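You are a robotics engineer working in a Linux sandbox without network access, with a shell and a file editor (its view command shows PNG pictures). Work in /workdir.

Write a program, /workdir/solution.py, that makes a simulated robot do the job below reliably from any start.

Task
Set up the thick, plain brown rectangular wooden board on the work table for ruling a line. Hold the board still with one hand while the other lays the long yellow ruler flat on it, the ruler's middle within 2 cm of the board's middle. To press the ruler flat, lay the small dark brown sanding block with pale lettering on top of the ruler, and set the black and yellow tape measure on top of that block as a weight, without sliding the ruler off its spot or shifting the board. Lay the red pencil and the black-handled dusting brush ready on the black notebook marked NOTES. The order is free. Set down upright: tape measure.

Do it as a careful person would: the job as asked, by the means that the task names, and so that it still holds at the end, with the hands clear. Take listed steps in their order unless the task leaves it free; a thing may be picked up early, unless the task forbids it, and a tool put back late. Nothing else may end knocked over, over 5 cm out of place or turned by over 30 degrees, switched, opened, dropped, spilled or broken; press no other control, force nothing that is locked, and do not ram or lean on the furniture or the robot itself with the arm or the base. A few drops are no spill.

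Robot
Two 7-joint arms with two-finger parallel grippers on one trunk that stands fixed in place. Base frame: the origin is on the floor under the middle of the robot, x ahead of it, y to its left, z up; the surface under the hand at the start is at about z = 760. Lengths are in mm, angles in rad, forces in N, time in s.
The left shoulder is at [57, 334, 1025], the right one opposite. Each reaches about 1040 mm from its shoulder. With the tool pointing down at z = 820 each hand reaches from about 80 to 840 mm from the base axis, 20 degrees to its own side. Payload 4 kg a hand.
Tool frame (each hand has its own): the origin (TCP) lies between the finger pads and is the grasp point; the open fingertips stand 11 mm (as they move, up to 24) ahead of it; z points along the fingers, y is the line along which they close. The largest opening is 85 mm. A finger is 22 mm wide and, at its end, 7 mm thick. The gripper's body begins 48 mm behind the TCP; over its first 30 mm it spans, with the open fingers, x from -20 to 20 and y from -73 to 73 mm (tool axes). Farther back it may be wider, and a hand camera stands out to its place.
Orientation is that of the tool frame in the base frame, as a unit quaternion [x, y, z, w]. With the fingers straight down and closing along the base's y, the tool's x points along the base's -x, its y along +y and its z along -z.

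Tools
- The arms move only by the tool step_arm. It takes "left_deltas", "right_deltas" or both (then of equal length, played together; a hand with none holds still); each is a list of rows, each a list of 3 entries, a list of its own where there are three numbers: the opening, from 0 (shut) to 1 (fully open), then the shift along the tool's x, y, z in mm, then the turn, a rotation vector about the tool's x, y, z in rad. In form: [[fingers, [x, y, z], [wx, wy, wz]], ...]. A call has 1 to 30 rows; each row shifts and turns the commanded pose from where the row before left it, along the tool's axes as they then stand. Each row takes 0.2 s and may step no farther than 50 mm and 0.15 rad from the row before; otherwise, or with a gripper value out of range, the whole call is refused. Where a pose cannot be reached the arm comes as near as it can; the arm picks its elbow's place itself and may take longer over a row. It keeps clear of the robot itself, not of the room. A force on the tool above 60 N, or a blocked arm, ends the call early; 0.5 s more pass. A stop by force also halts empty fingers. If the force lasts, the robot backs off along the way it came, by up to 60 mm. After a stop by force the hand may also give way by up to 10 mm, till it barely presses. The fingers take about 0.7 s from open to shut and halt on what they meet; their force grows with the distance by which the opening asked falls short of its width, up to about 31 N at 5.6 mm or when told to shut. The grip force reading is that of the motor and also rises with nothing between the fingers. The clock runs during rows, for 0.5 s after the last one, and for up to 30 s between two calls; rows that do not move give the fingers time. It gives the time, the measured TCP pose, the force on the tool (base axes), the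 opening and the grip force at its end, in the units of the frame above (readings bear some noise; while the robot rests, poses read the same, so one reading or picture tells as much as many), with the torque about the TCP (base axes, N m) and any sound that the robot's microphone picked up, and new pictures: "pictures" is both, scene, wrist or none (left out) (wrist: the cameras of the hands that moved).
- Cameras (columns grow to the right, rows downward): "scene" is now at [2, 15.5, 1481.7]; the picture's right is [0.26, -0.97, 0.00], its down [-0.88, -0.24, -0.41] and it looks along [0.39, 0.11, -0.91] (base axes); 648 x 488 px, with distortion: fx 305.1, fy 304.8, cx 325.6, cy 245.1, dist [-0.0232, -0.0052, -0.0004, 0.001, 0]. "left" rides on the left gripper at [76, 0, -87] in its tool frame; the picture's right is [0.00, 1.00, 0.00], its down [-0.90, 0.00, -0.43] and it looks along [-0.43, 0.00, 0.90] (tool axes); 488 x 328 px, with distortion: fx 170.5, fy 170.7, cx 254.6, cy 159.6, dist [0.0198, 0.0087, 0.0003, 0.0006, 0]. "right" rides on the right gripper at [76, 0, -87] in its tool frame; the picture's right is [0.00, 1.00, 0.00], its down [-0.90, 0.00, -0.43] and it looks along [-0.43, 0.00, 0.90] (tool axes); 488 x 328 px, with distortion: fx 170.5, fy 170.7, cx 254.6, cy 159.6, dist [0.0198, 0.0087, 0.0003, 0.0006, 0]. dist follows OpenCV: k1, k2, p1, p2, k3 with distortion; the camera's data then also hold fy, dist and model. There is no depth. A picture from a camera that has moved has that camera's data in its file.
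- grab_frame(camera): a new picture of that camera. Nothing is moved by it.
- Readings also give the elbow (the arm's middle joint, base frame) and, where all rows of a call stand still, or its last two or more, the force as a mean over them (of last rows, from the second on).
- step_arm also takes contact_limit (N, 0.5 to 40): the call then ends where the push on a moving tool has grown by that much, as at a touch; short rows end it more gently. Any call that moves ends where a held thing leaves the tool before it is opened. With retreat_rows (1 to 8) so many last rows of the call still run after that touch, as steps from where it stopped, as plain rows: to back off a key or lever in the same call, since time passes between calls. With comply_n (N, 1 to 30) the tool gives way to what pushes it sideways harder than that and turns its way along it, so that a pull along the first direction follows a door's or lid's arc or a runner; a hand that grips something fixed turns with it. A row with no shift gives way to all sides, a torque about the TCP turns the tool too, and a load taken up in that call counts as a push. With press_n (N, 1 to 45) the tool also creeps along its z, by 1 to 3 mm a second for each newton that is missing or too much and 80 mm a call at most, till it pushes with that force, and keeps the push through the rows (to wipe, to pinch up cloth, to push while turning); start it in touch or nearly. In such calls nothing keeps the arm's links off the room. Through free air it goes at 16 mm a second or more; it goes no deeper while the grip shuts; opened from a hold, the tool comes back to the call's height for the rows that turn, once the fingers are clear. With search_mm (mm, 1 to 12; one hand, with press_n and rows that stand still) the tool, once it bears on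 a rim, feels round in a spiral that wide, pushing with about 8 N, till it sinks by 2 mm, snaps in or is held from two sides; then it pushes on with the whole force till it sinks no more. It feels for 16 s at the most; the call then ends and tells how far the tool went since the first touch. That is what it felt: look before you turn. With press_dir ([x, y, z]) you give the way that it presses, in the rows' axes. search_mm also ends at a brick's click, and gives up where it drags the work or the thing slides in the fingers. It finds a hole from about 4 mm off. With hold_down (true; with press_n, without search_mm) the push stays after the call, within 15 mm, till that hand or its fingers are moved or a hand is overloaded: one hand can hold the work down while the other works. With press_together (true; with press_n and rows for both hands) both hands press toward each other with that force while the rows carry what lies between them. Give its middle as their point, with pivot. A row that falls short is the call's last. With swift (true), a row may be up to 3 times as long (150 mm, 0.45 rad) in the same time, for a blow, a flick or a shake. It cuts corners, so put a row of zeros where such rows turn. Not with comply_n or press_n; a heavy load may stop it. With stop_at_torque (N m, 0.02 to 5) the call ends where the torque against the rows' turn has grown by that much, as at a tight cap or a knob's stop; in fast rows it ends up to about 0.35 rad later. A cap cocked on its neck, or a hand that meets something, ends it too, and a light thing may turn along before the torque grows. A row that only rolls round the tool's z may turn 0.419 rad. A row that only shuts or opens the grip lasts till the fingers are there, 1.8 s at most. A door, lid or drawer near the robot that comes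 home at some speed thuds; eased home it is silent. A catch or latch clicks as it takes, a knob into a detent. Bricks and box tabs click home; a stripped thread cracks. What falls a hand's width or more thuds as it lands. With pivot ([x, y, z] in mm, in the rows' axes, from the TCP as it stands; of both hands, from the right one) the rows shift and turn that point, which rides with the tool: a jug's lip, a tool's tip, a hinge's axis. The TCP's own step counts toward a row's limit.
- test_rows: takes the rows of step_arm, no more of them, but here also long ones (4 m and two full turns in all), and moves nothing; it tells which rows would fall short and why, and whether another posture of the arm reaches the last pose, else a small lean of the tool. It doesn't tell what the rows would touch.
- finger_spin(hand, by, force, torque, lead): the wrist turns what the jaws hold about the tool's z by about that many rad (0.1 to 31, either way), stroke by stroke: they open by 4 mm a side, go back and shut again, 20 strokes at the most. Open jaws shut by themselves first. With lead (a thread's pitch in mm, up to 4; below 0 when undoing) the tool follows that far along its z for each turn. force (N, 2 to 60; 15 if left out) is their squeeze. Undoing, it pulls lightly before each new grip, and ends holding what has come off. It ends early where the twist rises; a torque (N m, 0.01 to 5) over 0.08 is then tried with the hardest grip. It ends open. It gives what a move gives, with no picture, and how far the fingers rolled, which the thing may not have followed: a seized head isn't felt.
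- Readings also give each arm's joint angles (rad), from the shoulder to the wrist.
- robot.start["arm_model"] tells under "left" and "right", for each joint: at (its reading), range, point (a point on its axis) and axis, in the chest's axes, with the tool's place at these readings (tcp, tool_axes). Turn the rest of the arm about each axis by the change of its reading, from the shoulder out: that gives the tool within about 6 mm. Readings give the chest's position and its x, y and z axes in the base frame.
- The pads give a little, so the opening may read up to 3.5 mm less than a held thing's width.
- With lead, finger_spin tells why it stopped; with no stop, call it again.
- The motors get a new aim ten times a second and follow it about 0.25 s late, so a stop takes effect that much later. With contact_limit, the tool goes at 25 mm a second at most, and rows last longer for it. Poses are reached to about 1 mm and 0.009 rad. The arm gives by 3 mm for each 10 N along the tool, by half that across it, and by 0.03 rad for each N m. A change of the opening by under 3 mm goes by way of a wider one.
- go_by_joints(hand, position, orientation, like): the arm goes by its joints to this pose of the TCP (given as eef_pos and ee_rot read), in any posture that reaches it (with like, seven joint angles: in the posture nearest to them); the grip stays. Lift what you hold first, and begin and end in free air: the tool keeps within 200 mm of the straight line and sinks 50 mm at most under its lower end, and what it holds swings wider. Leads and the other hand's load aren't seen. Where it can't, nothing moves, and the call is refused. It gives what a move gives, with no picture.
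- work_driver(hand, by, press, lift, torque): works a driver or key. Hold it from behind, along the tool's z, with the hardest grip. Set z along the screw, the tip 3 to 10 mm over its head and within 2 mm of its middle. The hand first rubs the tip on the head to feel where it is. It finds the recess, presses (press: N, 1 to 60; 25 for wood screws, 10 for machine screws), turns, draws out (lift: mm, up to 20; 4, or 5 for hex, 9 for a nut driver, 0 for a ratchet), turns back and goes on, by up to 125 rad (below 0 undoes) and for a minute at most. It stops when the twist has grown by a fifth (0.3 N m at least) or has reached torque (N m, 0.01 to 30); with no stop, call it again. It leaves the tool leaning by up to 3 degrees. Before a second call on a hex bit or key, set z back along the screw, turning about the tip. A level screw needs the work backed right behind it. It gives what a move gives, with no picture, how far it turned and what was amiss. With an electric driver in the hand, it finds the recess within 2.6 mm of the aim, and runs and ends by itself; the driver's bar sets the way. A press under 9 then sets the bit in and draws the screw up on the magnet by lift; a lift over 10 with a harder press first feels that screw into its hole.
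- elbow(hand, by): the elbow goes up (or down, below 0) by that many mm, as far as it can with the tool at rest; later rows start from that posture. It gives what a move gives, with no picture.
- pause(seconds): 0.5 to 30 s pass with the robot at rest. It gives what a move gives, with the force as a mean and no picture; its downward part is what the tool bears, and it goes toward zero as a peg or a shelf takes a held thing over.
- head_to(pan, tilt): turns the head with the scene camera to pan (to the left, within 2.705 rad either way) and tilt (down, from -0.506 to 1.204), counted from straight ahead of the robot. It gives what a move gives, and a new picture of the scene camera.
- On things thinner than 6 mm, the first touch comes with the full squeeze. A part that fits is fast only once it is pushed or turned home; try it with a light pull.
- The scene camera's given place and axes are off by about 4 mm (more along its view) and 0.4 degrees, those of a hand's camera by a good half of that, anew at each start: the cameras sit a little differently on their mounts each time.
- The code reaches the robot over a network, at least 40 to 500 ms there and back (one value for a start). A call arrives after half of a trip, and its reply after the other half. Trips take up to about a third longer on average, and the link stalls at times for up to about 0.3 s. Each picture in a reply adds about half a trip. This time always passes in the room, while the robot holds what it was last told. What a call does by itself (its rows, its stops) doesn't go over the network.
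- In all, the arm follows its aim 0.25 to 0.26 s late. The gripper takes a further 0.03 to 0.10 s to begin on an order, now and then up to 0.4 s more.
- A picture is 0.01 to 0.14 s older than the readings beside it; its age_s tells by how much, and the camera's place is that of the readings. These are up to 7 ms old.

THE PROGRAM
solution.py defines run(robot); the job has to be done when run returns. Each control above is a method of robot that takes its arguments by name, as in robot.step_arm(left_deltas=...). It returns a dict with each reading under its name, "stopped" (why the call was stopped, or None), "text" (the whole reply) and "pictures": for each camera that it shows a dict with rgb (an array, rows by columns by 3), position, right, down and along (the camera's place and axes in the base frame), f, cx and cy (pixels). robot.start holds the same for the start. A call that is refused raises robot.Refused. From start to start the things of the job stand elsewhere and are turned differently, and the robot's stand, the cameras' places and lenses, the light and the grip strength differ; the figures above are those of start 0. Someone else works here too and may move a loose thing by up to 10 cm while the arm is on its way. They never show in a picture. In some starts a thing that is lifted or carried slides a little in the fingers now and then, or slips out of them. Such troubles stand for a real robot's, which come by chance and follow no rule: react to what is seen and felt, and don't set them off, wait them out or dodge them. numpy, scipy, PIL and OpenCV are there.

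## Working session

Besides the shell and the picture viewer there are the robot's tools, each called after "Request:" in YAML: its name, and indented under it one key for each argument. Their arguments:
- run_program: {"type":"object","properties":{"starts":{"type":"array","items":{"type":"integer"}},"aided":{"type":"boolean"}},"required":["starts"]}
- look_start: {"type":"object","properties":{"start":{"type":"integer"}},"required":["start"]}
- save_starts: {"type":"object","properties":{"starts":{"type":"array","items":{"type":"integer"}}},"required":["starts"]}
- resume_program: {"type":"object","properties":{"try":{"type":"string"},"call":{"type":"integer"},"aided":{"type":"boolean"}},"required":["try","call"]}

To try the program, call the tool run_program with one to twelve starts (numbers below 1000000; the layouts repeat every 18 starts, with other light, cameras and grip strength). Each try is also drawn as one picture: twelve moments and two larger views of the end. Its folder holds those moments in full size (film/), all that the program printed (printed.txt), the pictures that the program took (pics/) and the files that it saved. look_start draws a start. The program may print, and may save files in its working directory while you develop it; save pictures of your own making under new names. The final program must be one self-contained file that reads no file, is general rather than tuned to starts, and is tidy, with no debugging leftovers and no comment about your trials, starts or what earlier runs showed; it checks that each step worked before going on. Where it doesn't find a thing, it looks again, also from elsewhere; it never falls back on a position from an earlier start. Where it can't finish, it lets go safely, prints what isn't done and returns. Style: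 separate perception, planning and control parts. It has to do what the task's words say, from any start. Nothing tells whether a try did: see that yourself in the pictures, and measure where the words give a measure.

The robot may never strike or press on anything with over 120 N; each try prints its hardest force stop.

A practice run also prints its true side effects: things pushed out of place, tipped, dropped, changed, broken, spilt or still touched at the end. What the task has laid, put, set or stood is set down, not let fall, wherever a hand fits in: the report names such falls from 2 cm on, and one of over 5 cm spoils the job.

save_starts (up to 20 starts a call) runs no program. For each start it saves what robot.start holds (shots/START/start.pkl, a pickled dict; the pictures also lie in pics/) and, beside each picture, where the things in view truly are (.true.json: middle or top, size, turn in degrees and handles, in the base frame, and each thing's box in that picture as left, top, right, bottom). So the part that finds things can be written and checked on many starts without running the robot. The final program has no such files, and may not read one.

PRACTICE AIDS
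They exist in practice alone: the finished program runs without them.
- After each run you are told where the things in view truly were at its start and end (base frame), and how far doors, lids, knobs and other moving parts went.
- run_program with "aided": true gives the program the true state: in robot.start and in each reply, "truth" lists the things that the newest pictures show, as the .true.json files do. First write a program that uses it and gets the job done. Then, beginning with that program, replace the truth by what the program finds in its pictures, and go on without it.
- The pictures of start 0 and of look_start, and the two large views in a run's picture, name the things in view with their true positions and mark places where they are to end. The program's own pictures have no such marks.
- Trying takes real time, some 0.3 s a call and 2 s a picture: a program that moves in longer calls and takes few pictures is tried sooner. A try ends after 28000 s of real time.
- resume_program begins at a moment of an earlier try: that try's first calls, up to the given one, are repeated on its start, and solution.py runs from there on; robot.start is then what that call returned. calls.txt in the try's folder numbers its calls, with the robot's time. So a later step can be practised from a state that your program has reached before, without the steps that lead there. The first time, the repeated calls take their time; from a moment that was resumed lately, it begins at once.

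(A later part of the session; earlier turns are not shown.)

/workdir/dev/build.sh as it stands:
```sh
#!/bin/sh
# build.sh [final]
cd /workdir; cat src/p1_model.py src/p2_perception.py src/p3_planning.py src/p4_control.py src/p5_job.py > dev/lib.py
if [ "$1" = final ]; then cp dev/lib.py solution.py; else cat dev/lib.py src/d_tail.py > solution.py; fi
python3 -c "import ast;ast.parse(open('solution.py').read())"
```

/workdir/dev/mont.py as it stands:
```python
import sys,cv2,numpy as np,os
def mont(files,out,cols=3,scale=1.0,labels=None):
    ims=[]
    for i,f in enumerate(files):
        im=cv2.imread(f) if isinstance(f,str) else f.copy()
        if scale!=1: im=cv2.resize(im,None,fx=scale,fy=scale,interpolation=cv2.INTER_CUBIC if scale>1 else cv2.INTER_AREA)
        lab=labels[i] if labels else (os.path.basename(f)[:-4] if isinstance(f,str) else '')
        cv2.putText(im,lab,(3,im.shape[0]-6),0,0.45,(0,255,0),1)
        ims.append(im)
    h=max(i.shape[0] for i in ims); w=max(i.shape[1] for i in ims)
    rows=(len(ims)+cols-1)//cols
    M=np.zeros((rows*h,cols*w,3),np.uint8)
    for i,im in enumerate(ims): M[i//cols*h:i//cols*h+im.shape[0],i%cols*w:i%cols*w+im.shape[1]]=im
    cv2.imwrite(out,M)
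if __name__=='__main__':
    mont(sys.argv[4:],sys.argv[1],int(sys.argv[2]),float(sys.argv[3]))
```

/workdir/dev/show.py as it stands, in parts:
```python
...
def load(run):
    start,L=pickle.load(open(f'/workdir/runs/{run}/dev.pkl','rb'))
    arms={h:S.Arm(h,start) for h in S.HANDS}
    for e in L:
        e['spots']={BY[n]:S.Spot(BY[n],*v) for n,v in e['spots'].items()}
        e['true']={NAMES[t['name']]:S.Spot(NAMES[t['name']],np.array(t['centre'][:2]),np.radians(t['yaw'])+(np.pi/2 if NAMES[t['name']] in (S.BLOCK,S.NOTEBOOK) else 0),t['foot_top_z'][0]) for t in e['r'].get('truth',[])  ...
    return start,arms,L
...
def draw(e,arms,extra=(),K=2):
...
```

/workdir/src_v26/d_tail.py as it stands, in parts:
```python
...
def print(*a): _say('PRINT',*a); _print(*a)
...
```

Request:
run_program:
  starts: [1025,1021,400,401,402,403,404,405,406,407]
  aided: true

```text
start 1025: the program ran to its end; ended at 302 s after 139 calls; force stops 0; side effects: none; picture: runs/046_start1025/film.png
truly, at the start (base frame, mm): ruler middle [259.0, 567.0, 761.0], turned -90.0 degrees; mahogany blank middle [258.0, 194.0, 775.0], turned 77.0 degrees; sanding block middle [785.0, -330.0, 766.0], turned -86.0 degrees; tape measure middle [347.0, 408.0, 793.0], turned -54.0 degrees; pencil middle [245.0, 39.0, 764.0], turned -170.0 degrees; notebook middle [274.0, -187.0, 766.0], turned -80.0 degrees; dusting brush middle [647.0, 107.0, 771.0], turned -15.0 degrees; oil spray button middle [660.0, -200.0, 877.0], slid to -0.0 (shut 0.0, open 5.0); microfibre cloth middle [591.0, -144.0, 778.0], its own corners [[521.0, -85.0, 793.0], [537.0, -217.0, 763.0], [678.0, -159.0, 777.0], [642.0, -93.0, 786.0]], 43% lying open; fretboard oil bottle middle [660.0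, -200.0, 813.0], turned 175.0 degrees; parts box lid middle [710.0, -188.0, 783.0], turned -84.0 degrees; file case lid middle [621.0, -12.0, 763.0], turned to 180.0 degrees (shut 0.0, open 180.0); small parts box middle [710.0, -188.0, 770.0], turned -84.0 degrees; nut file middle [664.0, -17.0, 766.0], turned -89.0 degrees; file case middle [679.0, -12.0, 766.0], turned -90.0 degrees; nut file middle [679.0, -15.0, 766.0], turned -90.0 degrees
truly, at the end (base frame, mm): ruler middle [259.0, 195.0, 791.0], turned -104.0 degrees; mahogany blank middle [258.0, 194.0, 775.0], turned 77.0 degrees; sanding block middle [259.0, 195.0, 799.0], turned -14.0 degrees; tape measure middle [260.0, 190.0, 839.0], turned -104.0 degrees; pencil middle [285.0, -160.0, 777.0], turned -168.0 degrees; notebook middle [274.0, -187.0, 766.0], turned -80.0 degrees; dusting brush middle [279.0, -219.0, 784.0], turned 10.0 degrees; bench tuner middle [510.0, 925.0, 777.0], turned -82.0 degrees
truly, parts that move: oil spray button slides from 0 (shut) to 5 (open) mm: -0 at the start, -0 to -0 on the way, -0 at the end; file case lid turns from 0 (shut) to 180 (open) degrees: 180 at the start, 180 to 180 on the way, 180 at the end; sanitiser lid turns from 0 (shut) to 100 (open) degrees: -0 at the start, -0 to -0 on the way, -0 at the end; winder chuck turns from 0 (shut) to 360 (open) degrees: -0 at the start, -0 to -0 on the way, -0 at the end; sanitiser start button slides from 0 (shut) to 1 (open) mm: -0 at the start, -0 to -0 on the way, -0 at the end; wrench case lid turns from 0 (shut) to 180 (open) degrees: 180 at the start, 180 to 180 on the way, 180 at the end; winder trigger slides from 0 (shut) to 4 (open) mm: -0 at the start, -0 to -0 on the way, -0 at the end; capo lever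 turns from 0 (shut) to 30 (open) degrees: -0 at the start, -0 to -0 on the way, -0 at the end
Setback: the sanding block slipped out of the fingers.
Done.

start 1021: the program ran to its end; ended at 299 s after 138 calls; force stops 0; side effects: none; picture: runs/046_start1021/film.png
truly, at the start (base frame, mm): ruler middle [438.0, 380.0, 761.0], turned -90.0 degrees; mahogany blank middle [414.0, 67.0, 775.0], turned 153.0 degrees; sanding block middle [885.0, -330.0, 766.0], turned -86.0 degrees; tape measure middle [310.0, 242.0, 793.0], turned -59.0 degrees; pencil middle [350.0, -141.0, 764.0], turned 90.0 degrees; notebook middle [473.0, -196.0, 766.0], turned -180.0 degrees; dusting brush middle [747.0, 107.0, 771.0], turned -15.0 degrees; oil spray button middle [761.0, -200.0, 877.0], slid to -0.0 (shut 0.0, open 5.0); microfibre cloth middle [691.0, -144.0, 778.0], its own corners [[621.0, -85.0, 793.0], [637.0, -217.0, 763.0], [779.0, -158.0, 777.0], [742.0, -93.0, 786.0]], 43% lying open; fretboard oil bottle middle [761.0, -200.0, 813.0], turned 175.0 degrees; parts box lid middle [810.0, -188.0, 783.0], turned -84.0 degrees; small parts box middle [810.0, -188.0, 770.0], turned -84.0 degrees; wax block middle [838.0, -215.0, 770.0], turned -90.0 degrees; file case lid middle [721.0, -12.0, 763.0], turned to 180.0 degrees (shut 0.0, open 180.0); radius gauge middle [852.0, -138.0, 765.0], turned 5.0 degrees; guitar pick middle [870.0, -181.0, 763.0], turned -30.0 degrees
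truly, at the end (base frame, mm): ruler middle [399.0, 40.0, 791.0], turned -27.0 degrees; mahogany blank middle [399.0, 41.0, 775.0], turned 153.0 degrees; sanding block middle [398.0, 40.0, 799.0], turned -117.0 degrees; tape measure middle [398.0, 42.0, 839.0], turned -27.0 degrees; pencil middle [443.0, -203.0, 777.0], turned 90.0 degrees; notebook middle [473.0, -196.0, 766.0], turned -180.0 degrees; dusting brush middle [499.0, -202.0, 784.0], turned -90.0 degrees
truly, parts that move: oil spray button slides from 0 (shut) to 5 (open) mm: -0 at the start, -0 to -0 on the way, -0 at the end; file case lid turns from 0 (shut) to 180 (open) degrees: 180 at the start, 180 to 180 on the way, 180 at the end; wrench case lid turns from 0 (shut) to 180 (open) degrees: 180 at the start, 180 to 180 on the way, 180 at the end; sanitiser lid turns from 0 (shut) to 100 (open) degrees: -0 at the start, -0 to -0 on the way, -0 at the end; winder chuck turns from 0 (shut) to 360 (open) degrees: -0 at the start, -0 to -0 on the way, -0 at the end; sanitiser start button slides from 0 (shut) to 1 (open) mm: -0 at the start, -0 to -0 on the way, -0 at the end; winder trigger slides from 0 (shut) to 4 (open) mm: -0 at the start, -0 to -0 on the way, -0 at the end; sixth tuning peg turns from 0 (shut) to 360 (open) degrees: 0 at the start, 0 to 0 on the way, 0 at the end
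Setback: the board has moved.
Done.

start 400: the program ran to its end; ended at 329 s after 159 calls; force stops 0; side effects: none; picture: runs/046_start400/film.png
truly, at the start (base frame, mm): ruler middle [289.0, 564.0, 761.0], turned -90.0 degrees; mahogany blank middle [269.0, 179.0, 775.0], turned 7.0 degrees; sanding block middle [785.0, -280.0, 766.0], turned -86.0 degrees; tape measure middle [395.0, 425.0, 793.0], turned -5.0 degrees; pencil middle [381.0, -37.0, 764.0], turned 94.0 degrees; notebook middle [258.0, -150.0, 766.0], turned 13.0 degrees; dusting brush middle [647.0, 157.0, 771.0], turned -15.0 degrees; oil spray button middle [660.0, -150.0, 877.0], slid to -0.0 (shut 0.0, open 5.0); fretboard oil bottle middle [660.0, -150.0, 813.0], turned 175.0 degrees; microfibre cloth middle [591.0, -94.0, 778.0], its own corners [[521.0, -35.0, 793.0], [537.0, -167.0, 763.0], [678.0, -109.0, 777.0], [642.0, -43.0, 786.0]], 43% lying open; long hex key middle [635.0, 333.0, 766.0], turned -67.0 degrees; wrench case lid middle [620.0, 357.0, 765.0], turned to 180.0 degrees (shut 0.0, open 180.0); guitar pick middle [619.0, 363.0, 764.0], turned -85.0 degrees; long hex bit middle [675.0, 330.0, 783.0], turned -90.0 degrees; parts box lid middle [710.0, -138.0, 783.0], turned -84.0 degrees; long hex bit middle [683.0, 330.0, 783.0], turned -90.0 degrees
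truly, at the end (base frame, mm): ruler middle [268.0, 177.0, 791.0], turned -172.0 degrees; mahogany blank middle [269.0, 179.0, 775.0], turned 7.0 degrees; sanding block middle [268.0, 178.0, 799.0], turned -82.0 degrees; tape measure middle [262.0, 179.0, 839.0], turned 8.0 degrees; pencil middle [238.0, -156.0, 777.0], turned 103.0 degrees; notebook middle [258.0, -150.0, 766.0], turned 13.0 degrees; dusting brush middle [288.0, -150.0, 784.0], turned -77.0 degrees; winder chuck middle [604.0, 546.0, 785.0], turned to -0.0 degrees (shut 0.0, open 360.0); grey table runner middle [587.0, 520.0, 761.0], turned -93.0 degrees
truly, parts that move: oil spray button slides from 0 (shut) to 5 (open) mm: -0 at the start, -0 to -0 on the way, -0 at the end; wrench case lid turns from 0 (shut) to 180 (open) degrees: 180 at the start, 180 to 180 on the way, 180 at the end; sanitiser lid turns from 0 (shut) to 100 (open) degrees: -0 at the start, -0 to -0 on the way, -0 at the end; winder chuck turns from 0 (shut) to 360 (open) degrees: -0 at the start, -0 to -0 on the way, -0 at the end; file case lid turns from 0 (shut) to 180 (open) degrees: 180 at the start, 180 to 180 on the way, 180 at the end; sanitiser start button slides from 0 (shut) to 1 (open) mm: -0 at the start, -0 to -0 on the way, -0 at the end; winder trigger slides from 0 (shut) to 4 (open) mm: -0 at the start, -0 to -0 on the way, -0 at the end; tuner power button slides from 0 (shut) to 2 (open) mm: -0 at the start, -0 to -0 on the way, -0 at the end
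Setback: the sanding block slipped out of the fingers.
Setback: the sanding block slipped out of the fingers.
Done.

start 401: the program ran to its end; ended at 277 s after 129 calls; force stops 0; side effects: none; picture: runs/046_start401/film.png
truly, at the start (base frame, mm): ruler middle [246.0, 437.0, 761.0], turned -90.0 degrees; mahogany blank middle [336.0, 160.0, 775.0], turned -172.0 degrees; sanding block middle [835.0, -280.0, 766.0], turned -86.0 degrees; tape measure middle [450.0, 424.0, 793.0], turned -36.0 degrees; pencil middle [326.0, -71.0, 764.0], turned 78.0 degrees; notebook middle [454.0, -151.0, 766.0], turned -9.0 degrees; dusting brush middle [697.0, 157.0, 771.0], turned -15.0 degrees; oil spray button middle [710.0, -150.0, 877.0], slid to -0.0 (shut 0.0, open 5.0); microfibre cloth middle [641.0, -94.0, 778.0], its own corners [[571.0, -35.0, 793.0], [587.0, -167.0, 763.0], [728.0, -109.0, 777.0], [692.0, -43.0, 786.0]], 43% lying open; fretboard oil bottle middle [710.0, -150.0, 813.0], turned 175.0 degrees; file case lid middle [671.0, 38.0, 763.0], turned to 180.0 degrees (shut 0.0, open 180.0); long hex key middle [685.0, 333.0, 766.0], turned -67.0 degrees; wrench case lid middle [670.0, 357.0, 765.0], turned to 180.0 degrees (shut 0.0, open 180.0); guitar pick middle [669.0, 363.0, 764.0], turned -85.0 degrees; nut file middle [714.0, 33.0, 766.0], turned -89.0 degrees; long hex bit middle [725.0, 330.0, 783.0], turned -90.0 degrees
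truly, at the end (base frame, mm): ruler middle [329.0, 159.0, 791.0], turned -173.0 degrees; mahogany blank middle [336.0, 160.0, 775.0], turned -172.0 degrees; sanding block middle [327.0, 160.0, 799.0], turned -82.0 degrees; tape measure middle [326.0, 160.0, 839.0], turned 8.0 degrees; pencil middle [430.0, -149.0, 777.0], turned 80.0 degrees; notebook middle [454.0, -151.0, 766.0], turned -9.0 degrees; dusting brush middle [484.0, -160.0, 784.0], turned -99.0 degrees
truly, parts that move: oil spray button slides from 0 (shut) to 5 (open) mm: -0 at the start, -0 to -0 on the way, -0 at the end; file case lid turns from 0 (shut) to 180 (open) degrees: 180 at the start, 180 to 180 on the way, 180 at the end; wrench case lid turns from 0 (shut) to 180 (open) degrees: 180 at the start, 180 to 180 on the way, 180 at the end; sanitiser lid turns from 0 (shut) to 100 (open) degrees: -0 at the start, -0 to -0 on the way, -0 at the end; winder chuck turns from 0 (shut) to 360 (open) degrees: -0 at the start, -0 to -0 on the way, -0 at the end; sanitiser start button slides from 0 (shut) to 1 (open) mm: -0 at the start, -0 to -0 on the way, -0 at the end; winder trigger slides from 0 (shut) to 4 (open) mm: -0 at the start, -0 to -0 on the way, -0 at the end; tuner power button slides from 0 (shut) to 2 (open) mm: -0 at the start, -0 to -0 on the way, -0 at the end
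Setback: the ruler does not seem to lie in its place.
Done.

start 402: the program ran to its end; ended at 270 s after 127 calls; force stops 0; side effects: none; picture: runs/046_start402/film.png
truly, at the start (base frame, mm): ruler middle [351.0, 556.0, 761.0], turned -90.0 degrees; mahogany blank middle [312.0, 95.0, 775.0], turned 12.0 degrees; sanding block middle [785.0, -280.0, 766.0], turned -86.0 degrees; tape measure middle [331.0, 243.0, 793.0], turned -41.0 degrees; pencil middle [401.0, -13.0, 764.0], turned -179.0 degrees; notebook middle [340.0, -158.0, 766.0], turned -101.0 degrees; dusting brush middle [647.0, 157.0, 771.0], turned -15.0 degrees; oil spray button middle [661.0, -150.0, 877.0], slid to -0.0 (shut 0.0, open 5.0); fretboard oil bottle middle [661.0, -150.0, 813.0], turned 175.0 degrees; microfibre cloth middle [591.0, -94.0, 778.0], its own corners [[521.0, -35.0, 793.0], [537.0, -167.0, 763.0], [679.0, -108.0, 777.0], [642.0, -43.0, 786.0]], 43% lying open; parts box lid middle [710.0, -138.0, 783.0], turned -84.0 degrees; small parts box middle [710.0, -138.0, 770.0], turned -84.0 degrees; wax block middle [738.0, -165.0, 770.0], turned -90.0 degrees; wrench case lid middle [620.0, 357.0, 765.0], turned to 180.0 degrees (shut 0.0, open 180.0); long hex key middle [635.0, 333.0, 766.0], turned -67.0 degrees; guitar pick middle [619.0, 364.0, 764.0], turned -85.0 degrees
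truly, at the end (base frame, mm): ruler middle [316.0, 97.0, 791.0], turned -168.0 degrees; mahogany blank middle [312.0, 95.0, 775.0], turned 12.0 degrees; sanding block middle [310.0, 97.0, 799.0], turned -77.0 degrees; tape measure middle [311.0, 98.0, 839.0], turned 13.0 degrees; pencil middle [340.0, -187.0, 777.0], turned 169.0 degrees; notebook middle [340.0, -158.0, 766.0], turned -101.0 degrees; dusting brush middle [352.0, -134.0, 784.0], turned -10.0 degrees; winder chuck middle [604.0, 546.0, 785.0], turned to -0.0 degrees (shut 0.0, open 360.0)
truly, parts that move: oil spray button slides from 0 (shut) to 5 (open) mm: -0 at the start, -0 to -0 on the way, -0 at the end; wrench case lid turns from 0 (shut) to 180 (open) degrees: 180 at the start, 180 to 180 on the way, 180 at the end; file case lid turns from 0 (shut) to 180 (open) degrees: 180 at the start, 180 to 180 on the way, 180 at the end; winder chuck turns from 0 (shut) to 360 (open) degrees: -0 at the start, -0 to -0 on the way, -0 at the end; sanitiser lid turns from 0 (shut) to 100 (open) degrees: -0 at the start, -0 to -0 on the way, -0 at the end; sanitiser start button slides from 0 (shut) to 1 (open) mm: -0 at the start, -0 to -0 on the way, -0 at the end; winder trigger slides from 0 (shut) to 4 (open) mm: -0 at the start, -0 to -0 on the way, -0 at the end; capo lever turns from 0 (shut) to 30 (open) degrees: -0 at the start, -0 to -0 on the way, -0 at the end
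Done.

start 403: the program ran to its end; ended at 257 s after 123 calls; force stops 0; side effects: none; picture: runs/046_start403/film.png
truly, at the start (base frame, mm): ruler middle [283.0, 403.0, 761.0], turned -90.0 degrees; mahogany blank middle [330.0, 80.0, 775.0], turned -90.0 degrees; sanding block middle [785.0, -330.0, 766.0], turned -86.0 degrees; tape measure middle [389.0, 353.0, 793.0], turned -156.0 degrees; pencil middle [224.0, -57.0, 764.0], turned 98.0 degrees; notebook middle [370.0, -192.0, 766.0], turned 88.0 degrees; dusting brush middle [647.0, 107.0, 771.0], turned -15.0 degrees; oil spray button middle [660.0, -200.0, 877.0], slid to -0.0 (shut 0.0, open 5.0); microfibre cloth middle [591.0, -144.0, 778.0], its own corners [[521.0, -85.0, 793.0], [537.0, -217.0, 763.0], [678.0, -159.0, 777.0], [642.0, -93.0, 786.0]], 43% lying open; fretboard oil bottle middle [660.0, -200.0, 813.0], turned 175.0 degrees; parts box lid middle [710.0, -188.0, 783.0], turned -84.0 degrees; small parts box middle [710.0, -188.0, 770.0], turned -84.0 degrees; long hex key middle [635.0, 283.0, 766.0], turned -67.0 degrees; wrench case lid middle [620.0, 307.0, 765.0], turned to 180.0 degrees (shut 0.0, open 180.0); file case lid middle [621.0, -12.0, 763.0], turned to 180.0 degrees (shut 0.0, open 180.0); long hex bit middle [675.0, 280.0, 783.0], turned -90.0 degrees
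truly, at the end (base frame, mm): ruler middle [326.0, 82.0, 791.0], turned -90.0 degrees; mahogany blank middle [330.0, 80.0, 775.0], turned -90.0 degrees; sanding block middle [327.0, 77.0, 799.0], turned 0.0 degrees; tape measure middle [325.0, 82.0, 839.0], turned -90.0 degrees; pencil middle [378.0, -167.0, 777.0], turned 178.0 degrees; notebook middle [370.0, -192.0, 766.0], turned 88.0 degrees; dusting brush middle [376.0, -213.0, 784.0], turned -2.0 degrees; bench tuner middle [510.0, 925.0, 777.0], turned -82.0 degrees
truly, parts that move: oil spray button slides from 0 (shut) to 5 (open) mm: -0 at the start, -0 to -0 on the way, -0 at the end; wrench case lid turns from 0 (shut) to 180 (open) degrees: 180 at the start, 180 to 180 on the way, 180 at the end; file case lid turns from 0 (shut) to 180 (open) degrees: 180 at the start, 180 to 180 on the way, 180 at the end; sanitiser lid turns from 0 (shut) to 100 (open) degrees: -0 at the start, -0 to -0 on the way, -0 at the end; sanitiser start button slides from 0 (shut) to 1 (open) mm: -0 at the start, -0 to -0 on the way, -0 at the end; winder chuck turns from 0 (shut) to 360 (open) degrees: -0 at the start, -0 to -0 on the way, -0 at the end; winder trigger slides from 0 (shut) to 4 (open) mm: -0 at the start, -0 to -0 on the way, -0 at the end; sixth tuning peg turns from 0 (shut) to 360 (open) degrees: 0 at the start, 0 to 0 on the way, 0 at the end
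Done.

start 404: the program ran to its end; ended at 252 s after 122 calls; force stops 0; side effects: none; picture: runs/046_start404/film.png
truly, at the start (base frame, mm): ruler middle [848.0, 497.0, 761.0], turned -135.0 degrees; mahogany blank middle [674.0, 152.0, 775.0], turned -44.0 degrees; sanding block middle [746.0, -435.0, 766.0], turned -131.0 degrees; tape measure middle [682.0, 312.0, 793.0], turned 173.0 degrees; pencil middle [566.0, 135.0, 764.0], turned 139.0 degrees; notebook middle [538.0, -40.0, 766.0], turned 36.0 degrees; dusting brush middle [958.0, -28.0, 771.0], turned -60.0 degrees; oil spray button middle [750.0, -255.0, 877.0], slid to -0.0 (shut 0.0, open 5.0); fretboard oil bottle middle [750.0, -255.0, 813.0], turned 130.0 degrees; microfibre cloth middle [741.0, -166.0, 778.0], its own corners [[732.0, -74.0, 793.0], [650.0, -179.0, 763.0], [792.0, -238.0, 777.0], [813.0, -166.0, 786.0]], 43% lying open; parts box lid middle [793.0, -281.0, 783.0], turned -129.0 degrees; wax block middle [794.0, -321.0, 770.0], turned -135.0 degrees; file case lid middle [855.0, -94.0, 763.0], turned to 180.0 degrees (shut 0.0, open 180.0); guitar pick middle [841.0, -318.0, 763.0], turned -75.0 degrees; radius gauge middle [858.0, -275.0, 765.0], turned -40.0 degrees; gauge wallet middle [889.0, -213.0, 761.0], turned -135.0 degrees
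truly, at the end (base frame, mm): ruler middle [673.0, 152.0, 791.0], turned 137.0 degrees; mahogany blank middle [674.0, 152.0, 775.0], turned -44.0 degrees; sanding block middle [673.0, 153.0, 799.0], turned -103.0 degrees; tape measure middle [671.0, 156.0, 839.0], turned 167.0 degrees; pencil middle [521.0, -66.0, 777.0], turned 126.0 degrees; notebook middle [538.0, -40.0, 766.0], turned 36.0 degrees; dusting brush middle [564.0, -24.0, 784.0], turned -53.0 degrees
truly, parts that move: oil spray button slides from 0 (shut) to 5 (open) mm: -0 at the start, -0 to -0 on the way, -0 at the end; file case lid turns from 0 (shut) to 180 (open) degrees: 180 at the start, 180 to 180 on the way, 180 at the end; wrench case lid turns from 0 (shut) to 180 (open) degrees: 180 at the start, 180 to 180 on the way, 180 at the end; sixth tuning peg turns from 0 (shut) to 360 (open) degrees: 0 at the start, 0 to 0 on the way, 0 at the end; fifth tuning peg turns from 0 (shut) to 360 (open) degrees: 0 at the start, 0 to 0 on the way, 0 at the end; fourth tuning peg turns from 0 (shut) to 360 (open) degrees: 0 at the start, 0 to 0 on the way, 0 at the end; third tuning peg turns from 0 (shut) to 360 (open) degrees: 0 at the start, 0 to 0 on the way, 0 at the end
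Setback: there is no way to move the dusting brush.
Setback: the sanding block has moved.
Done.

start 405: the program ran to its end; ended at 265 s after 126 calls; force stops 0; side effects: none; picture: runs/046_start405/film.png
truly, at the start (base frame, mm): ruler middle [219.0, 538.0, 761.0], turned -90.0 degrees; mahogany blank middle [273.0, 156.0, 775.0], turned 157.0 degrees; sanding block middle [785.0, -280.0, 766.0], turned -86.0 degrees; tape measure middle [364.0, 484.0, 793.0], turned -24.0 degrees; pencil middle [320.0, -10.0, 764.0], turned 0.0 degrees; notebook middle [357.0, -157.0, 766.0], turned -14.0 degrees; dusting brush middle [647.0, 157.0, 771.0], turned -15.0 degrees; oil spray button middle [660.0, -150.0, 877.0], slid to -0.0 (shut 0.0, open 5.0); fretboard oil bottle middle [660.0, -150.0, 813.0], turned 175.0 degrees; microfibre cloth middle [591.0, -94.0, 778.0], its own corners [[521.0, -35.0, 793.0], [537.0, -167.0, 763.0], [678.0, -109.0, 777.0], [642.0, -43.0, 786.0]], 43% lying open; parts box lid middle [710.0, -138.0, 783.0], turned -84.0 degrees; small parts box middle [710.0, -138.0, 770.0], turned -84.0 degrees; wax block middle [738.0, -165.0, 770.0], turned -90.0 degrees; file case lid middle [621.0, 38.0, 763.0], turned to 180.0 degrees (shut 0.0, open 180.0); tuner power button middle [539.0, 943.0, 795.0], slid to -0.0 (shut 0.0, open 2.0); winder chuck middle [604.0, 546.0, 785.0], turned to -0.0 degrees (shut 0.0, open 360.0)
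truly, at the end (base frame, mm): ruler middle [276.0, 158.0, 791.0], turned 172.0 degrees; mahogany blank middle [273.0, 156.0, 775.0], turned 157.0 degrees; sanding block middle [267.0, 160.0, 799.0], turned -97.0 degrees; tape measure middle [269.0, 162.0, 839.0], turned -7.0 degrees; pencil middle [331.0, -157.0, 777.0], turned 75.0 degrees; notebook middle [357.0, -157.0, 766.0], turned -14.0 degrees; dusting brush middle [384.0, -166.0, 784.0], turned -104.0 degrees; winder chuck middle [604.0, 546.0, 785.0], turned to -0.0 degrees (shut 0.0, open 360.0)
truly, parts that move: oil spray button slides from 0 (shut) to 5 (open) mm: -0 at the start, -0 to -0 on the way, -0 at the end; file case lid turns from 0 (shut) to 180 (open) degrees: 180 at the start, 180 to 180 on the way, 180 at the end; tuner power button slides from 0 (shut) to 2 (open) mm: -0 at the start, -0 to -0 on the way, -0 at the end; winder chuck turns from 0 (shut) to 360 (open) degrees: -0 at the start, -0 to -0 on the way, -0 at the end; sanitiser lid turns from 0 (shut) to 100 (open) degrees: -0 at the start, -0 to -0 on the way, -0 at the end; sanitiser start button slides from 0 (shut) to 1 (open) mm: -0 at the start, -0 to -0 on the way, -0 at the end; wrench case lid turns from 0 (shut) to 180 (open) degrees: 180 at the start, 180 to 180 on the way, 180 at the end; winder trigger slides from 0 (shut) to 4 (open) mm: -0 at the start, -0 to -0 on the way, -0 at the end
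Done.

start 406: the program ran to its end; ended at 266 s after 125 calls; force stops 0; side effects: none; picture: runs/046_start406/film.png
truly, at the start (base frame, mm): ruler middle [309.0, 332.0, 761.0], turned -90.0 degrees; mahogany blank middle [385.0, 44.0, 775.0], turned 81.0 degrees; sanding block middle [885.0, -430.0, 766.0], turned -86.0 degrees; tape measure middle [439.0, 317.0, 793.0], turned -107.0 degrees; pencil middle [299.0, -206.0, 764.0], turned -94.0 degrees; notebook middle [490.0, -216.0, 766.0], turned 33.0 degrees; dusting brush middle [747.0, 7.0, 771.0], turned -15.0 degrees; oil spray button middle [760.0, -300.0, 877.0], slid to -0.0 (shut 0.0, open 5.0); microfibre cloth middle [691.0, -244.0, 778.0], its own corners [[621.0, -185.0, 793.0], [637.0, -317.0, 763.0], [778.0, -259.0, 777.0], [742.0, -193.0, 786.0]], 43% lying open; fretboard oil bottle middle [760.0, -300.0, 813.0], turned 175.0 degrees; long hex key middle [735.0, 183.0, 766.0], turned -67.0 degrees; wrench case lid middle [720.0, 207.0, 765.0], turned to 180.0 degrees (shut 0.0, open 180.0); guitar pick middle [719.0, 213.0, 764.0], turned -85.0 degrees; long hex bit middle [775.0, 180.0, 783.0], turned -90.0 degrees; long hex bit middle [783.0, 180.0, 783.0], turned -90.0 degrees; long hex bit middle [791.0, 180.0, 783.0], turned -90.0 degrees
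truly, at the end (base frame, mm): ruler middle [385.0, 45.0, 791.0], turned -99.0 degrees; mahogany blank middle [385.0, 44.0, 775.0], turned 81.0 degrees; sanding block middle [386.0, 45.0, 799.0], turned -8.0 degrees; tape measure middle [385.0, 46.0, 839.0], turned -99.0 degrees; pencil middle [461.0, -217.0, 777.0], turned -57.0 degrees; notebook middle [490.0, -216.0, 766.0], turned 33.0 degrees; dusting brush middle [516.0, -203.0, 784.0], turned -57.0 degrees
truly, parts that move: oil spray button slides from 0 (shut) to 5 (open) mm: -0 at the start, -0 to -0 on the way, -0 at the end; wrench case lid turns from 0 (shut) to 180 (open) degrees: 180 at the start, 180 to 180 on the way, 180 at the end; file case lid turns from 0 (shut) to 180 (open) degrees: 180 at the start, 180 to 180 on the way, 180 at the end; winder chuck turns from 0 (shut) to 360 (open) degrees: -0 at the start, -0 to -0 on the way, -0 at the end; sanitiser lid turns from 0 (shut) to 100 (open) degrees: -0 at the start, -0 to -0 on the way, -0 at the end; sixth tuning peg turns from 0 (shut) to 360 (open) degrees: 0 at the start, 0 to 0 on the way, 0 at the end; fifth tuning peg turns from 0 (shut) to 360 (open) degrees: 0 at the start, 0 to 0 on the way, 0 at the end; fourth tuning peg turns from 0 (shut) to 360 (open) degrees: 0 at the start, 0 to 0 on the way, 0 at the end
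Setback: the sanding block has moved.
Setback: the sanding block slipped out of the fingers.
Done.

start 407: the program ran to its end; ended at 262 s after 124 calls; force stops 0; side effects: none; picture: runs/046_start407/film.png
truly, at the start (base frame, mm): ruler middle [427.0, 482.0, 761.0], turned -90.0 degrees; mahogany blank middle [309.0, 38.0, 775.0], turned -1.0 degrees; sanding block middle [785.0, -380.0, 766.0], turned -86.0 degrees; tape measure middle [369.0, 193.0, 793.0], turned 30.0 degrees; pencil middle [217.0, -165.0, 764.0], turned 94.0 degrees; notebook middle [370.0, -250.0, 766.0], turned -164.0 degrees; dusting brush middle [647.0, 57.0, 771.0], turned -15.0 degrees; oil spray button middle [661.0, -250.0, 877.0], slid to -0.0 (shut 0.0, open 5.0); microfibre cloth middle [591.0, -194.0, 778.0], its own corners [[521.0, -135.0, 793.0], [537.0, -267.0, 763.0], [679.0, -208.0, 777.0], [642.0, -143.0, 786.0]], 43% lying open; fretboard oil bottle middle [661.0, -250.0, 813.0], turned 175.0 degrees; parts box lid middle [710.0, -238.0, 783.0], turned -84.0 degrees; file case lid middle [621.0, -62.0, 763.0], turned to 180.0 degrees (shut 0.0, open 180.0); small parts box middle [710.0, -238.0, 770.0], turned -84.0 degrees; wax block middle [738.0, -265.0, 770.0], turned -90.0 degrees; nut file middle [664.0, -67.0, 766.0], turned -89.0 degrees; file case middle [679.0, -62.0, 766.0], turned -90.0 degrees
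truly, at the end (base frame, mm): ruler middle [309.0, 38.0, 791.0], turned 178.0 degrees; mahogany blank middle [309.0, 38.0, 775.0], turned -1.0 degrees; sanding block middle [308.0, 40.0, 799.0], turned -92.0 degrees; tape measure middle [311.0, 42.0, 839.0], turned -2.0 degrees; pencil middle [336.0, -262.0, 777.0], turned 106.0 degrees; notebook middle [370.0, -250.0, 766.0], turned -164.0 degrees; dusting brush middle [396.0, -245.0, 784.0], turned -74.0 degrees; bench tuner middle [510.0, 875.0, 777.0], turned -82.0 degrees
truly, parts that move: oil spray button slides from 0 (shut) to 5 (open) mm: -0 at the start, -0 to -0 on the way, -0 at the end; file case lid turns from 0 (shut) to 180 (open) degrees: 180 at the start, 180 to 180 on the way, 180 at the end; wrench case lid turns from 0 (shut) to 180 (open) degrees: 180 at the start, 180 to 180 on the way, 180 at the end; sanitiser lid turns from 0 (shut) to 100 (open) degrees: -0 at the start, -0 to -0 on the way, -0 at the end; sanitiser start button slides from 0 (shut) to 1 (open) mm: -0 at the start, -0 to -0 on the way, -0 at the end; winder chuck turns from 0 (shut) to 360 (open) degrees: -0 at the start, -0 to -0 on the way, -0 at the end; winder trigger slides from 0 (shut) to 4 (open) mm: -0 at the start, -0 to -0 on the way, -0 at the end; first tuning peg turns from 0 (shut) to 360 (open) degrees: 0 at the start, 0 to 0 on the way, 0 at the end
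Done.
```

```bash
cd /workdir; cp -r src src_v27; cp dev/lib.py final_v27.py; for s in 1021 401 404; do echo "=== $s"; grep -n -B7 -A5 'PRINT Setback' runs/046_start$s/log.txt | cut -c1-170 | head -34; done
```

```text
=== 1021
42-[  99.1 #41] PLAN ruler 2.3 left [0.   0.24 0.   0.  ] to [426.  67.] 152 790.0 hold [326.06  60.94 814.84   5.24   0.     0.45]
43-[ 104.7 #43] pic 9 right
44-[ 104.7 #43]   near board [412.  67.] 152 z760 sc 0.96 seen 1.00 fit 0.96 ERR [1.4 0.7] -1 dz 0 tilt 0
45-[ 112.9 #46] touch right -1.4 [ 0.38  0.23  0.   -0.    0.  ]
46-[ 115.1 #47] bearing 8.6
47-[ 119.7 #49] pic 10 left
48-[ 119.7 #49]   near board [399.  40.] 152 z760 sc 0.87 seen 0.92 fit 0.93 ERR [-0.   1.1] -1 dz 0 tilt 0
49:[ 119.7 #49] PRINT Setback: the board has moved.
50-[ 137.6 #52] PLAN tape measure 2.3 left [3.14 0.   0.   0.  ] to [360. 598.] 45 760.0 hold None
51-[ 141.4 #54] pic 11 left
52-[ 141.4 #54]   near tape m [311. 237.] 306 z760 sc 0.93 seen 1.00 fit 0.93 ERR [ 5.  -2.4] 5 dz 0 tilt 1
53-[ 144.2 #56] pic 12 left
54-[ 144.2 #56]   near tape m [312. 239.] 297 z760 sc 0.95 seen 0.99 fit 0.95 ERR [3.7 0.5] -4 dz 0 tilt 1
=== 401
66-[ 170.9 #73] path 470 top 45
67-[ 182.3 #75] bearing 9.0
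68-[ 186.9 #77] touch left -0.2 [ 0.47 -0.33  0.    0.    0.  ]
69-[ 187.9 #78] fingers left 44 -> 44.3 0.0
70-[ 191.0 #81] pic 16 left
71-[ 191.0 #81]   near board [337. 160.] 8 z760 sc 0.80 seen 0.69 fit 1.05 ERR [-1.4 -0. ] 0 dz 0 tilt 0
72-[ 191.0 #81]   near ruler [325. 158.] 7 z790 sc 0.85 seen 0.88 fit 0.92 ERR [4. 0.] 0 dz 0 tilt 0
73:[ 191.0 #81] PRINT Setback: the ruler does not seem to lie in its place.
74-[ 196.4 #83] FIND ruler
75-[ 199.1 #85] pic 17 right
76-[ 199.1 #85]   near ruler [328. 159.] 8 z790 sc 0.83 seen 1.00 fit 0.83 ERR [ 1.3 -0.5] 1 dz 0 tilt 0
77-[ 199.1 #85] PLAN sanding block 0.6 right [ 3.14 -0.32  0.    0.  ] to [328. 159.] 8 793.0 hold None
78-[ 203.7 #87] pic 18 right
=== 404
18-[  40.3 #16]   inhand [-2.9  0.3] 0.7 tilt 25
19-[  40.3 #16]   near notebo [543. -45.] 126 z760 sc 0.70 seen 0.54 fit 1.04 ERR [-7.3 -1.2] 0 dz 0 tilt 0
20-[  46.1 #18] touch left -0.5 [-0.13 -1.13  0.   -0.   -0.  ]
21-[  47.2 #19] fingers left 24 -> 23.9 0.0
22-[  50.0 #22] pic 4 left
23-[  50.0 #22]   near notebo [540. -40.] 126 z760 sc 0.93 seen 0.99 fit 0.94 ERR [-1.2 -1.8] -0 dz 0 tilt 0
24-[  50.0 #22]   near pencil [518. -62.] 126 z773 sc 1.00 seen 1.00 fit 1.00 ERR [ 4.9 -0.1] -0 dz 0 tilt 0
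25:[  50.0 #22] PRINT Setback: there is no way to move the dusting brush.
26-[  50.0 #22] FIND dusting brush
27-[  60.8 #25] pic 5 right
28-[  60.8 #25]   near dustin [955. -24.] 299 z760 sc 0.97 seen 1.00 fit 0.97 ERR [-4.8 -0.5] -1 dz 1 tilt 1
29-[  66.8 #26] PLAN dusting brush 5.9 left [  3.14  -0.8   -0.3  -45.  ] to [562. -24.] 306 773.0 hold None
30-[  72.3 #28] pic 6 left
--
65-[ 165.5 #69]   near ruler [673. 152.] 137 z790 sc 0.95 seen 1.00 fit 0.95 ERR [ 0.1 -0.5] -0 dz 0 tilt 0
66-[ 171.6 #71] DEV right [ 1.   -0.9  -8.6  -0.   -0.01  0.  ] [ 0.17  1.15 -0.44  0.77 -0.19  1.07 -1.81]
67-[ 171.6 #71] PLAN sanding block 1.8 right [ 0.   -0.48  0.    0.  ] to [673. 152.] 527 793.0 hold None
68-[ 175.9 #73] pic 15 right
69-[ 175.9 #73]   near sandin [ 748. -432.] 138 z760 sc 0.85 seen 1.00 fit 0.85 ERR [-0.5  3. ] -1 dz 0 tilt 0
70-[ 177.6 #75] pic 16 right
71-[ 177.6 #75]   near sandin [ 700. -393.] 139 z760 sc 0.73 seen 0.56 fit 1.08 ERR [4.1 2.4] 0 dz 0 tilt 0
72:[ 177.6 #75] PRINT Setback: the sanding block has moved.
73-[ 179.2 #76] FIND sanding block
74-[ 181.1 #78] pic 17 right
75-[ 181.1 #78]   near sandin [ 697. -390.] 138 z760 sc 1.00 seen 1.00 fit 1.00 ERR [0.6 2.7] -1 dz 0 tilt 0
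76-[ 181.1 #78] PLAN sanding block 1.8 right [ 0.   -0.48  0.    0.  ] to [673. 152.] 527 793.0 hold None
77-[ 183.8 #80] pic 18 right
```

```bash
cd /workdir && for d in runs/046_*; do echo "$d plans: $(grep PLAN $d/log.txt | sed -E 's/.*PLAN (\w+).* (7[0-9][0-9]|8[0-9][0-9])\.0 hold.*/\1@\2/' | tr '\n' ' ')"; grep -E 'FORM|SOUND|STOP|SHORT|ODD|DEV|MISSED|POSTURE|inhand.* -[0-9][0-9]\.' $d/log.txt | cut -c1-170 | head -6; done
```

```text
runs/046_start1021 plans: pencil@773 dusting@773 ruler@790 tape@760 ruler@790 sanding@793 tape@806 
runs/046_start1025 plans: pencil@773 dusting@773 tape@760 ruler@790 sanding@793 sanding@793 tape@806 
[ 224.0 #92] STOP step_arm stopped in row 14 (right hand): the held thing left the tool; the commanded pose is now the measured one
[ 224.0 #92] MISSED right [  64.79 -159.94    0.1    -0.16   -0.     -0.01] [ 0.18  0.91 -1.2   1.94  1.12  0.93 -0.74]
[ 286.1 #122]   inhand [ 2.3 -0.6] -35.6 tilt 0
runs/046_start400 plans: pencil@773 dusting@773 tape@760 ruler@790 sanding@793 sanding@793 sanding@793 tape@806 
[ 221.4 #93] STOP step_arm stopped in row 9 (right hand): the held thing left the tool; the commanded pose is now the measured one
[ 221.4 #93] MISSED right [ 365.14 -473.67  -35.2    -0.08   -0.      0.  ] [-0.28  0.88 -0.59  1.53  0.68  0.77 -0.52]
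[ 243.1 #107] STOP step_arm stopped in row 8 (right hand): the held thing left the tool; the commanded pose is now the measured one
[ 243.1 #107] MISSED right [ 349.53 -472.67  -34.28   -0.04    0.      0.  ] [-0.26  0.95 -0.62  1.37  0.6   1.01 -0.39]
runs/046_start401 plans: pencil@773 dusting@773 tape@760 ruler@790 sanding@793 tape@806 
runs/046_start402 plans: pencil@773 dusting@773 tape@760 ruler@790 sanding@793 tape@806 
runs/046_start403 plans: pencil@773 dusting@773 tape@760 ruler@790 sanding@793 tape@806 
runs/046_start404 plans: pencil@773 dusting@773 ruler@790 sanding@793 sanding@793 tape@806 
[ 171.6 #71] DEV right [ 1.   -0.9  -8.6  -0.   -0.01  0.  ] [ 0.17  1.15 -0.44  0.77 -0.19  1.07 -1.81]
runs/046_start405 plans: pencil@773 dusting@773 tape@760 ruler@790 sanding@793 tape@806 
runs/046_start406 plans: pencil@773 dusting@773 ruler@790 sanding@793 sanding@793 sanding@793 tape@806 
[ 186.4 #78] STOP step_arm stopped in row 24 (right hand): the held thing left the tool; the commanded pose is now the measured one
[ 186.4 #78] MISSED right [  43.69 -438.64  -31.77   -0.91    0.      0.01] [-0.97  0.64 -0.62  2.38  0.69 -0.07  0.33]
runs/046_start407 plans: pencil@773 dusting@773 tape@760 ruler@790 sanding@793 tape@806 
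[ 242.0 #107] DEV left [-7.01 -4.09 -0.65  0.01 -0.    0.  ] [ 0.7   0.48 -0.07  1.8  -0.15  1.04 -0.64]
```

```bash
cd /workdir && python3 - <<'E'
import sys; sys.path[:0]=['dev']
from show import *
start,arms,L=load('046_start1021')
for i in (9,10,11):
    e=L[i]; r=e['r']; b=e['true'].get(S.BOARD); print(i,r['clock'],'right',r['right_eef_pos'],r['right_contact_force'],r['right_torque'],'board',b and (b.xy,round(np.degrees(b.yaw))))
mont([draw(L[i],arms) for i in (9,10)],'view/a.png',2,0.65)
E
sed -n 43,50p runs/046_start1021/calls.txt; sed -n 1,32p runs/046_start404/log.txt | grep -E 'any|PLAN|CANNOT' | cut -c1-150
```

```text
9 104.7 right [426.9, 67.5, 961.7] [0.5, -0.1, -0.1] [-0.02, 0.02, -0.01] board (array([414.,  67.]), 153)
10 119.7 right [313.0, 61.1, 813.3] [-2.0, -2.3, 10.8] [-0.06, -0.05, -0.05] board (array([399.,  41.]), 153)
11 141.4 right [274.3, -666.2, 1046.8] [0.3, 0.1, 0.5] [0.02, -0.02, 0.01] board (array([399.,  41.]), 153)
43 99.1 s step_arm
44 99.2 s test_rows
45 99.3 s test_rows
46 104.7 s step_arm
47 104.8 s grab_frame
48 107.8 s step_arm
49 109.9 s step_arm
50 112.9 s step_arm
[  12.5 #5]   any  board [684. 145.] 136 z760 sc 1.00 seen 1.00 fit 1.00 ERR [11.9  1.8] 0 dz 0 tilt 0
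[  12.5 #5]   any  notebo [543. -45.] 126 z760 sc 1.00 seen 1.00 fit 1.00 ERR [-7.3 -1.2] 0 dz 0 tilt 0
[  12.5 #5]   any  ruler [859. 490.] 45 z760 sc 0.95 seen 1.00 fit 0.95 ERR [-2.8 13.1] -0 dz 0 tilt 0
[  12.5 #5]   any  sandin [ 751. -446.] 138 z760 sc 1.00 seen 1.00 fit 1.00 ERR [11.5 -5.2] -1 dz 0 tilt 0
[  12.5 #5]   any  tape m [689. 306.] 174 z760 sc 0.82 seen 1.00 fit 0.82 ERR [-7.8  4.7] 1 dz 0 tilt 1
[  12.5 #5]   any  pencil [569. 132.] 139 z760 sc 0.93 seen 1.00 fit 0.93 ERR [-4.1  0.1] -0 dz 0 tilt 0
[  12.5 #5]   any  dustin [967. -36.] 299 z760 sc 0.97 seen 1.00 fit 0.97 ERR [11.4  3.4] -1 dz 1 tilt 1
[  12.5 #5] PLAN pencil 1.7 left [ 0.   -0.16  0.   40.  ] to [521. -61.] 126 773.0 hold None
[  66.8 #26] PLAN dusting brush 5.9 left [  3.14  -0.8   -0.3  -45.  ] to [562. -24.] 306 773.0 hold None
```

View /workdir/view/a.png

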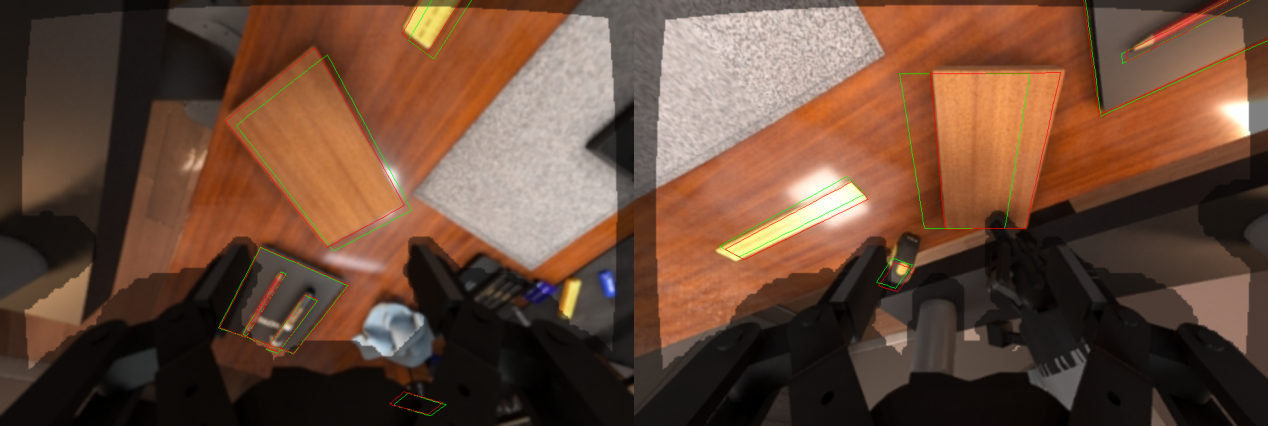

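```bash
cd /workdir && dev/build.sh final && diff final_v26.py solution.py; awk 'length>120' solution.py; python3 -m pyflakes solution.py 2>&1 | head; grep -n -iE 'truth|open\(|pickle|start [0-9]|trial' solution.py; md5sum solution.py final_v27.py
```

```text
317a318,326
> def glossy_yellow(f):
>     """Yellow, or the glare that can lie on it."""
>     return np.maximum(yellow(f), 0.9 * ramp(f[..., LIGHT], 0.6, 0.8))
> 
> 
> def not_yellow(f):
>     return 1 - yellow(f)
> 
> 
369a379,383
> def yellow_end(f):
>     """A yellow probe, and one that is not."""
>     return glossy_yellow(f[..., 0, :]) * not_yellow(f[..., 1, :])
> 
> 
440a455,462
> def ruler_parts(slack):
>     """A yellow strip. Its ends weigh more, as they alone tell how far along it lies."""
>     probes = np.vstack([stations([RULER.length / 2], [-8, 8], RULER.height, (-step, 0, 0), (step, 0, 0))
>                         for step in (slack + 1, slack + 7)])
>     ends = [Part(yellow_end, probes * [sign, 1, 1], 1.3) for sign in (-1, 1)]
>     return slab_parts(RULER, yellow, slack) + ends
> 
> 
508,513d529
<     def glossy_yellow(f):
<         return np.maximum(yellow(f), 0.9 * ramp(f[..., LIGHT], 0.6, 0.8)).max(-1)
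< 
<     def not_yellow(f):
<         return 1 - yellow(f).min(-1)
< 
525c541
<     arcs = [Part(glossy_yellow, ring(middle + np.array([-12, 12]), 25 - slack, 24))
---
>     arcs = [Part(patch(glossy_yellow), ring(middle + np.array([-12, 12]), 25 - slack, 24))
532,533c548,549
<             Part(not_yellow, stations([-5, 5], [-5, 5], z)),
<             Part(not_yellow, ring(np.arange(0, 360, 30), 30, 29 + slack))]
---
>             Part(patch(not_yellow), stations([-5, 5], [-5, 5], z)),
>             Part(patch(not_yellow), ring(np.arange(0, 360, 30), 30, 29 + slack))]
546c562
<     RULER: Look(partial(slab_parts, RULER, yellow), 8),
---
>     RULER: Look(ruler_parts, 8),
817a834,837
>     def top_near(self, xy):
>         """The height of the highest thing within a hand's half width of a point."""
>         return max([TABLE_Z] + [spot.top for spot in self.spots.values() if spot.level_distance(xy) < 55])
> 
902c922
< FAST, CAREFUL, SLOW = (46.0, 0.14), (26.0, 0.08), (15.0, 0.04)      # the most a row shifts and turns
---
> FAST, CAREFUL, SLOW, GUARDED = (46.0, 0.14), (26.0, 0.08), (15.0, 0.04), (5.0, 0.03)    # a row's most shift and turn
923c943
<     TAPE: Style(32, 58, 14, 34, (0,), 0.9, clearance=13, sag=25),
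---
>     TAPE: Style(32, 58, 14, 34, (0,), 0.9, clearance=13, sag=34),
1441c1461
<         if self.follow(hand, [near], (5.0, 0.03), contact_limit=5):
---
>         if self.follow(hand, [near], GUARDED, contact_limit=5):
1630,1634c1650,1654
<         """Lifts a hand straight off whatever it is at."""
<         rig = self.rig
<         way = [shifted(rig.aims[hand], height * UP) for height in (10, 55)]
<         if rig.aims[hand][2] < TABLE_Z + TRAVEL_HEIGHT:
<             rig.follow(hand, [way[0], rig.arms[hand].within_reach(way[1])], CAREFUL)
---
>         """Lifts a hand off whatever it is at, straight up until its fingers are over the things beside them."""
>         rig, aim = self.rig, self.rig.aims[hand]
>         if aim[2] < TABLE_Z + TRAVEL_HEIGHT:
>             clear = shifted(aim, max(10, self.scene.top_near(aim[:2]) + tip_length(0) + 10 - aim[2]) * UP)
>             rig.follow(hand, [clear, rig.arms[hand].within_reach(shifted(clear, 40 * UP))], CAREFUL)
1705,1707c1725,1727
<         if thing is TAPE:
<             require(rig.follow(hand, [aim], (5.0, 0.03), contact_limit=4), f"the fingers met the {thing.name}", Blocked)
<         else:
---
>         way = [shifted(aim, (thing.height - style.tips + 6) * UP)] + ([aim] if thing is TAPE else [])
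>         require(rig.follow(hand, way, GUARDED, contact_limit=4), f"the fingers met the {thing.name}", Blocked)
>         if thing is not TAPE:
1784a1805,1808
>         amiss = [thing for thing in pile if base and thing in GOES_ON and not self.scene.in_place(thing)]
>         if amiss:
>             self.doubted += amiss
>             raise Setback(f"the {amiss[0].name} does not seem to lie in its place")
python3.13: No module named pyflakes
b9da952f833808684c348886259a4452  solution.py
b9da952f833808684c348886259a4452  final_v27.py
```

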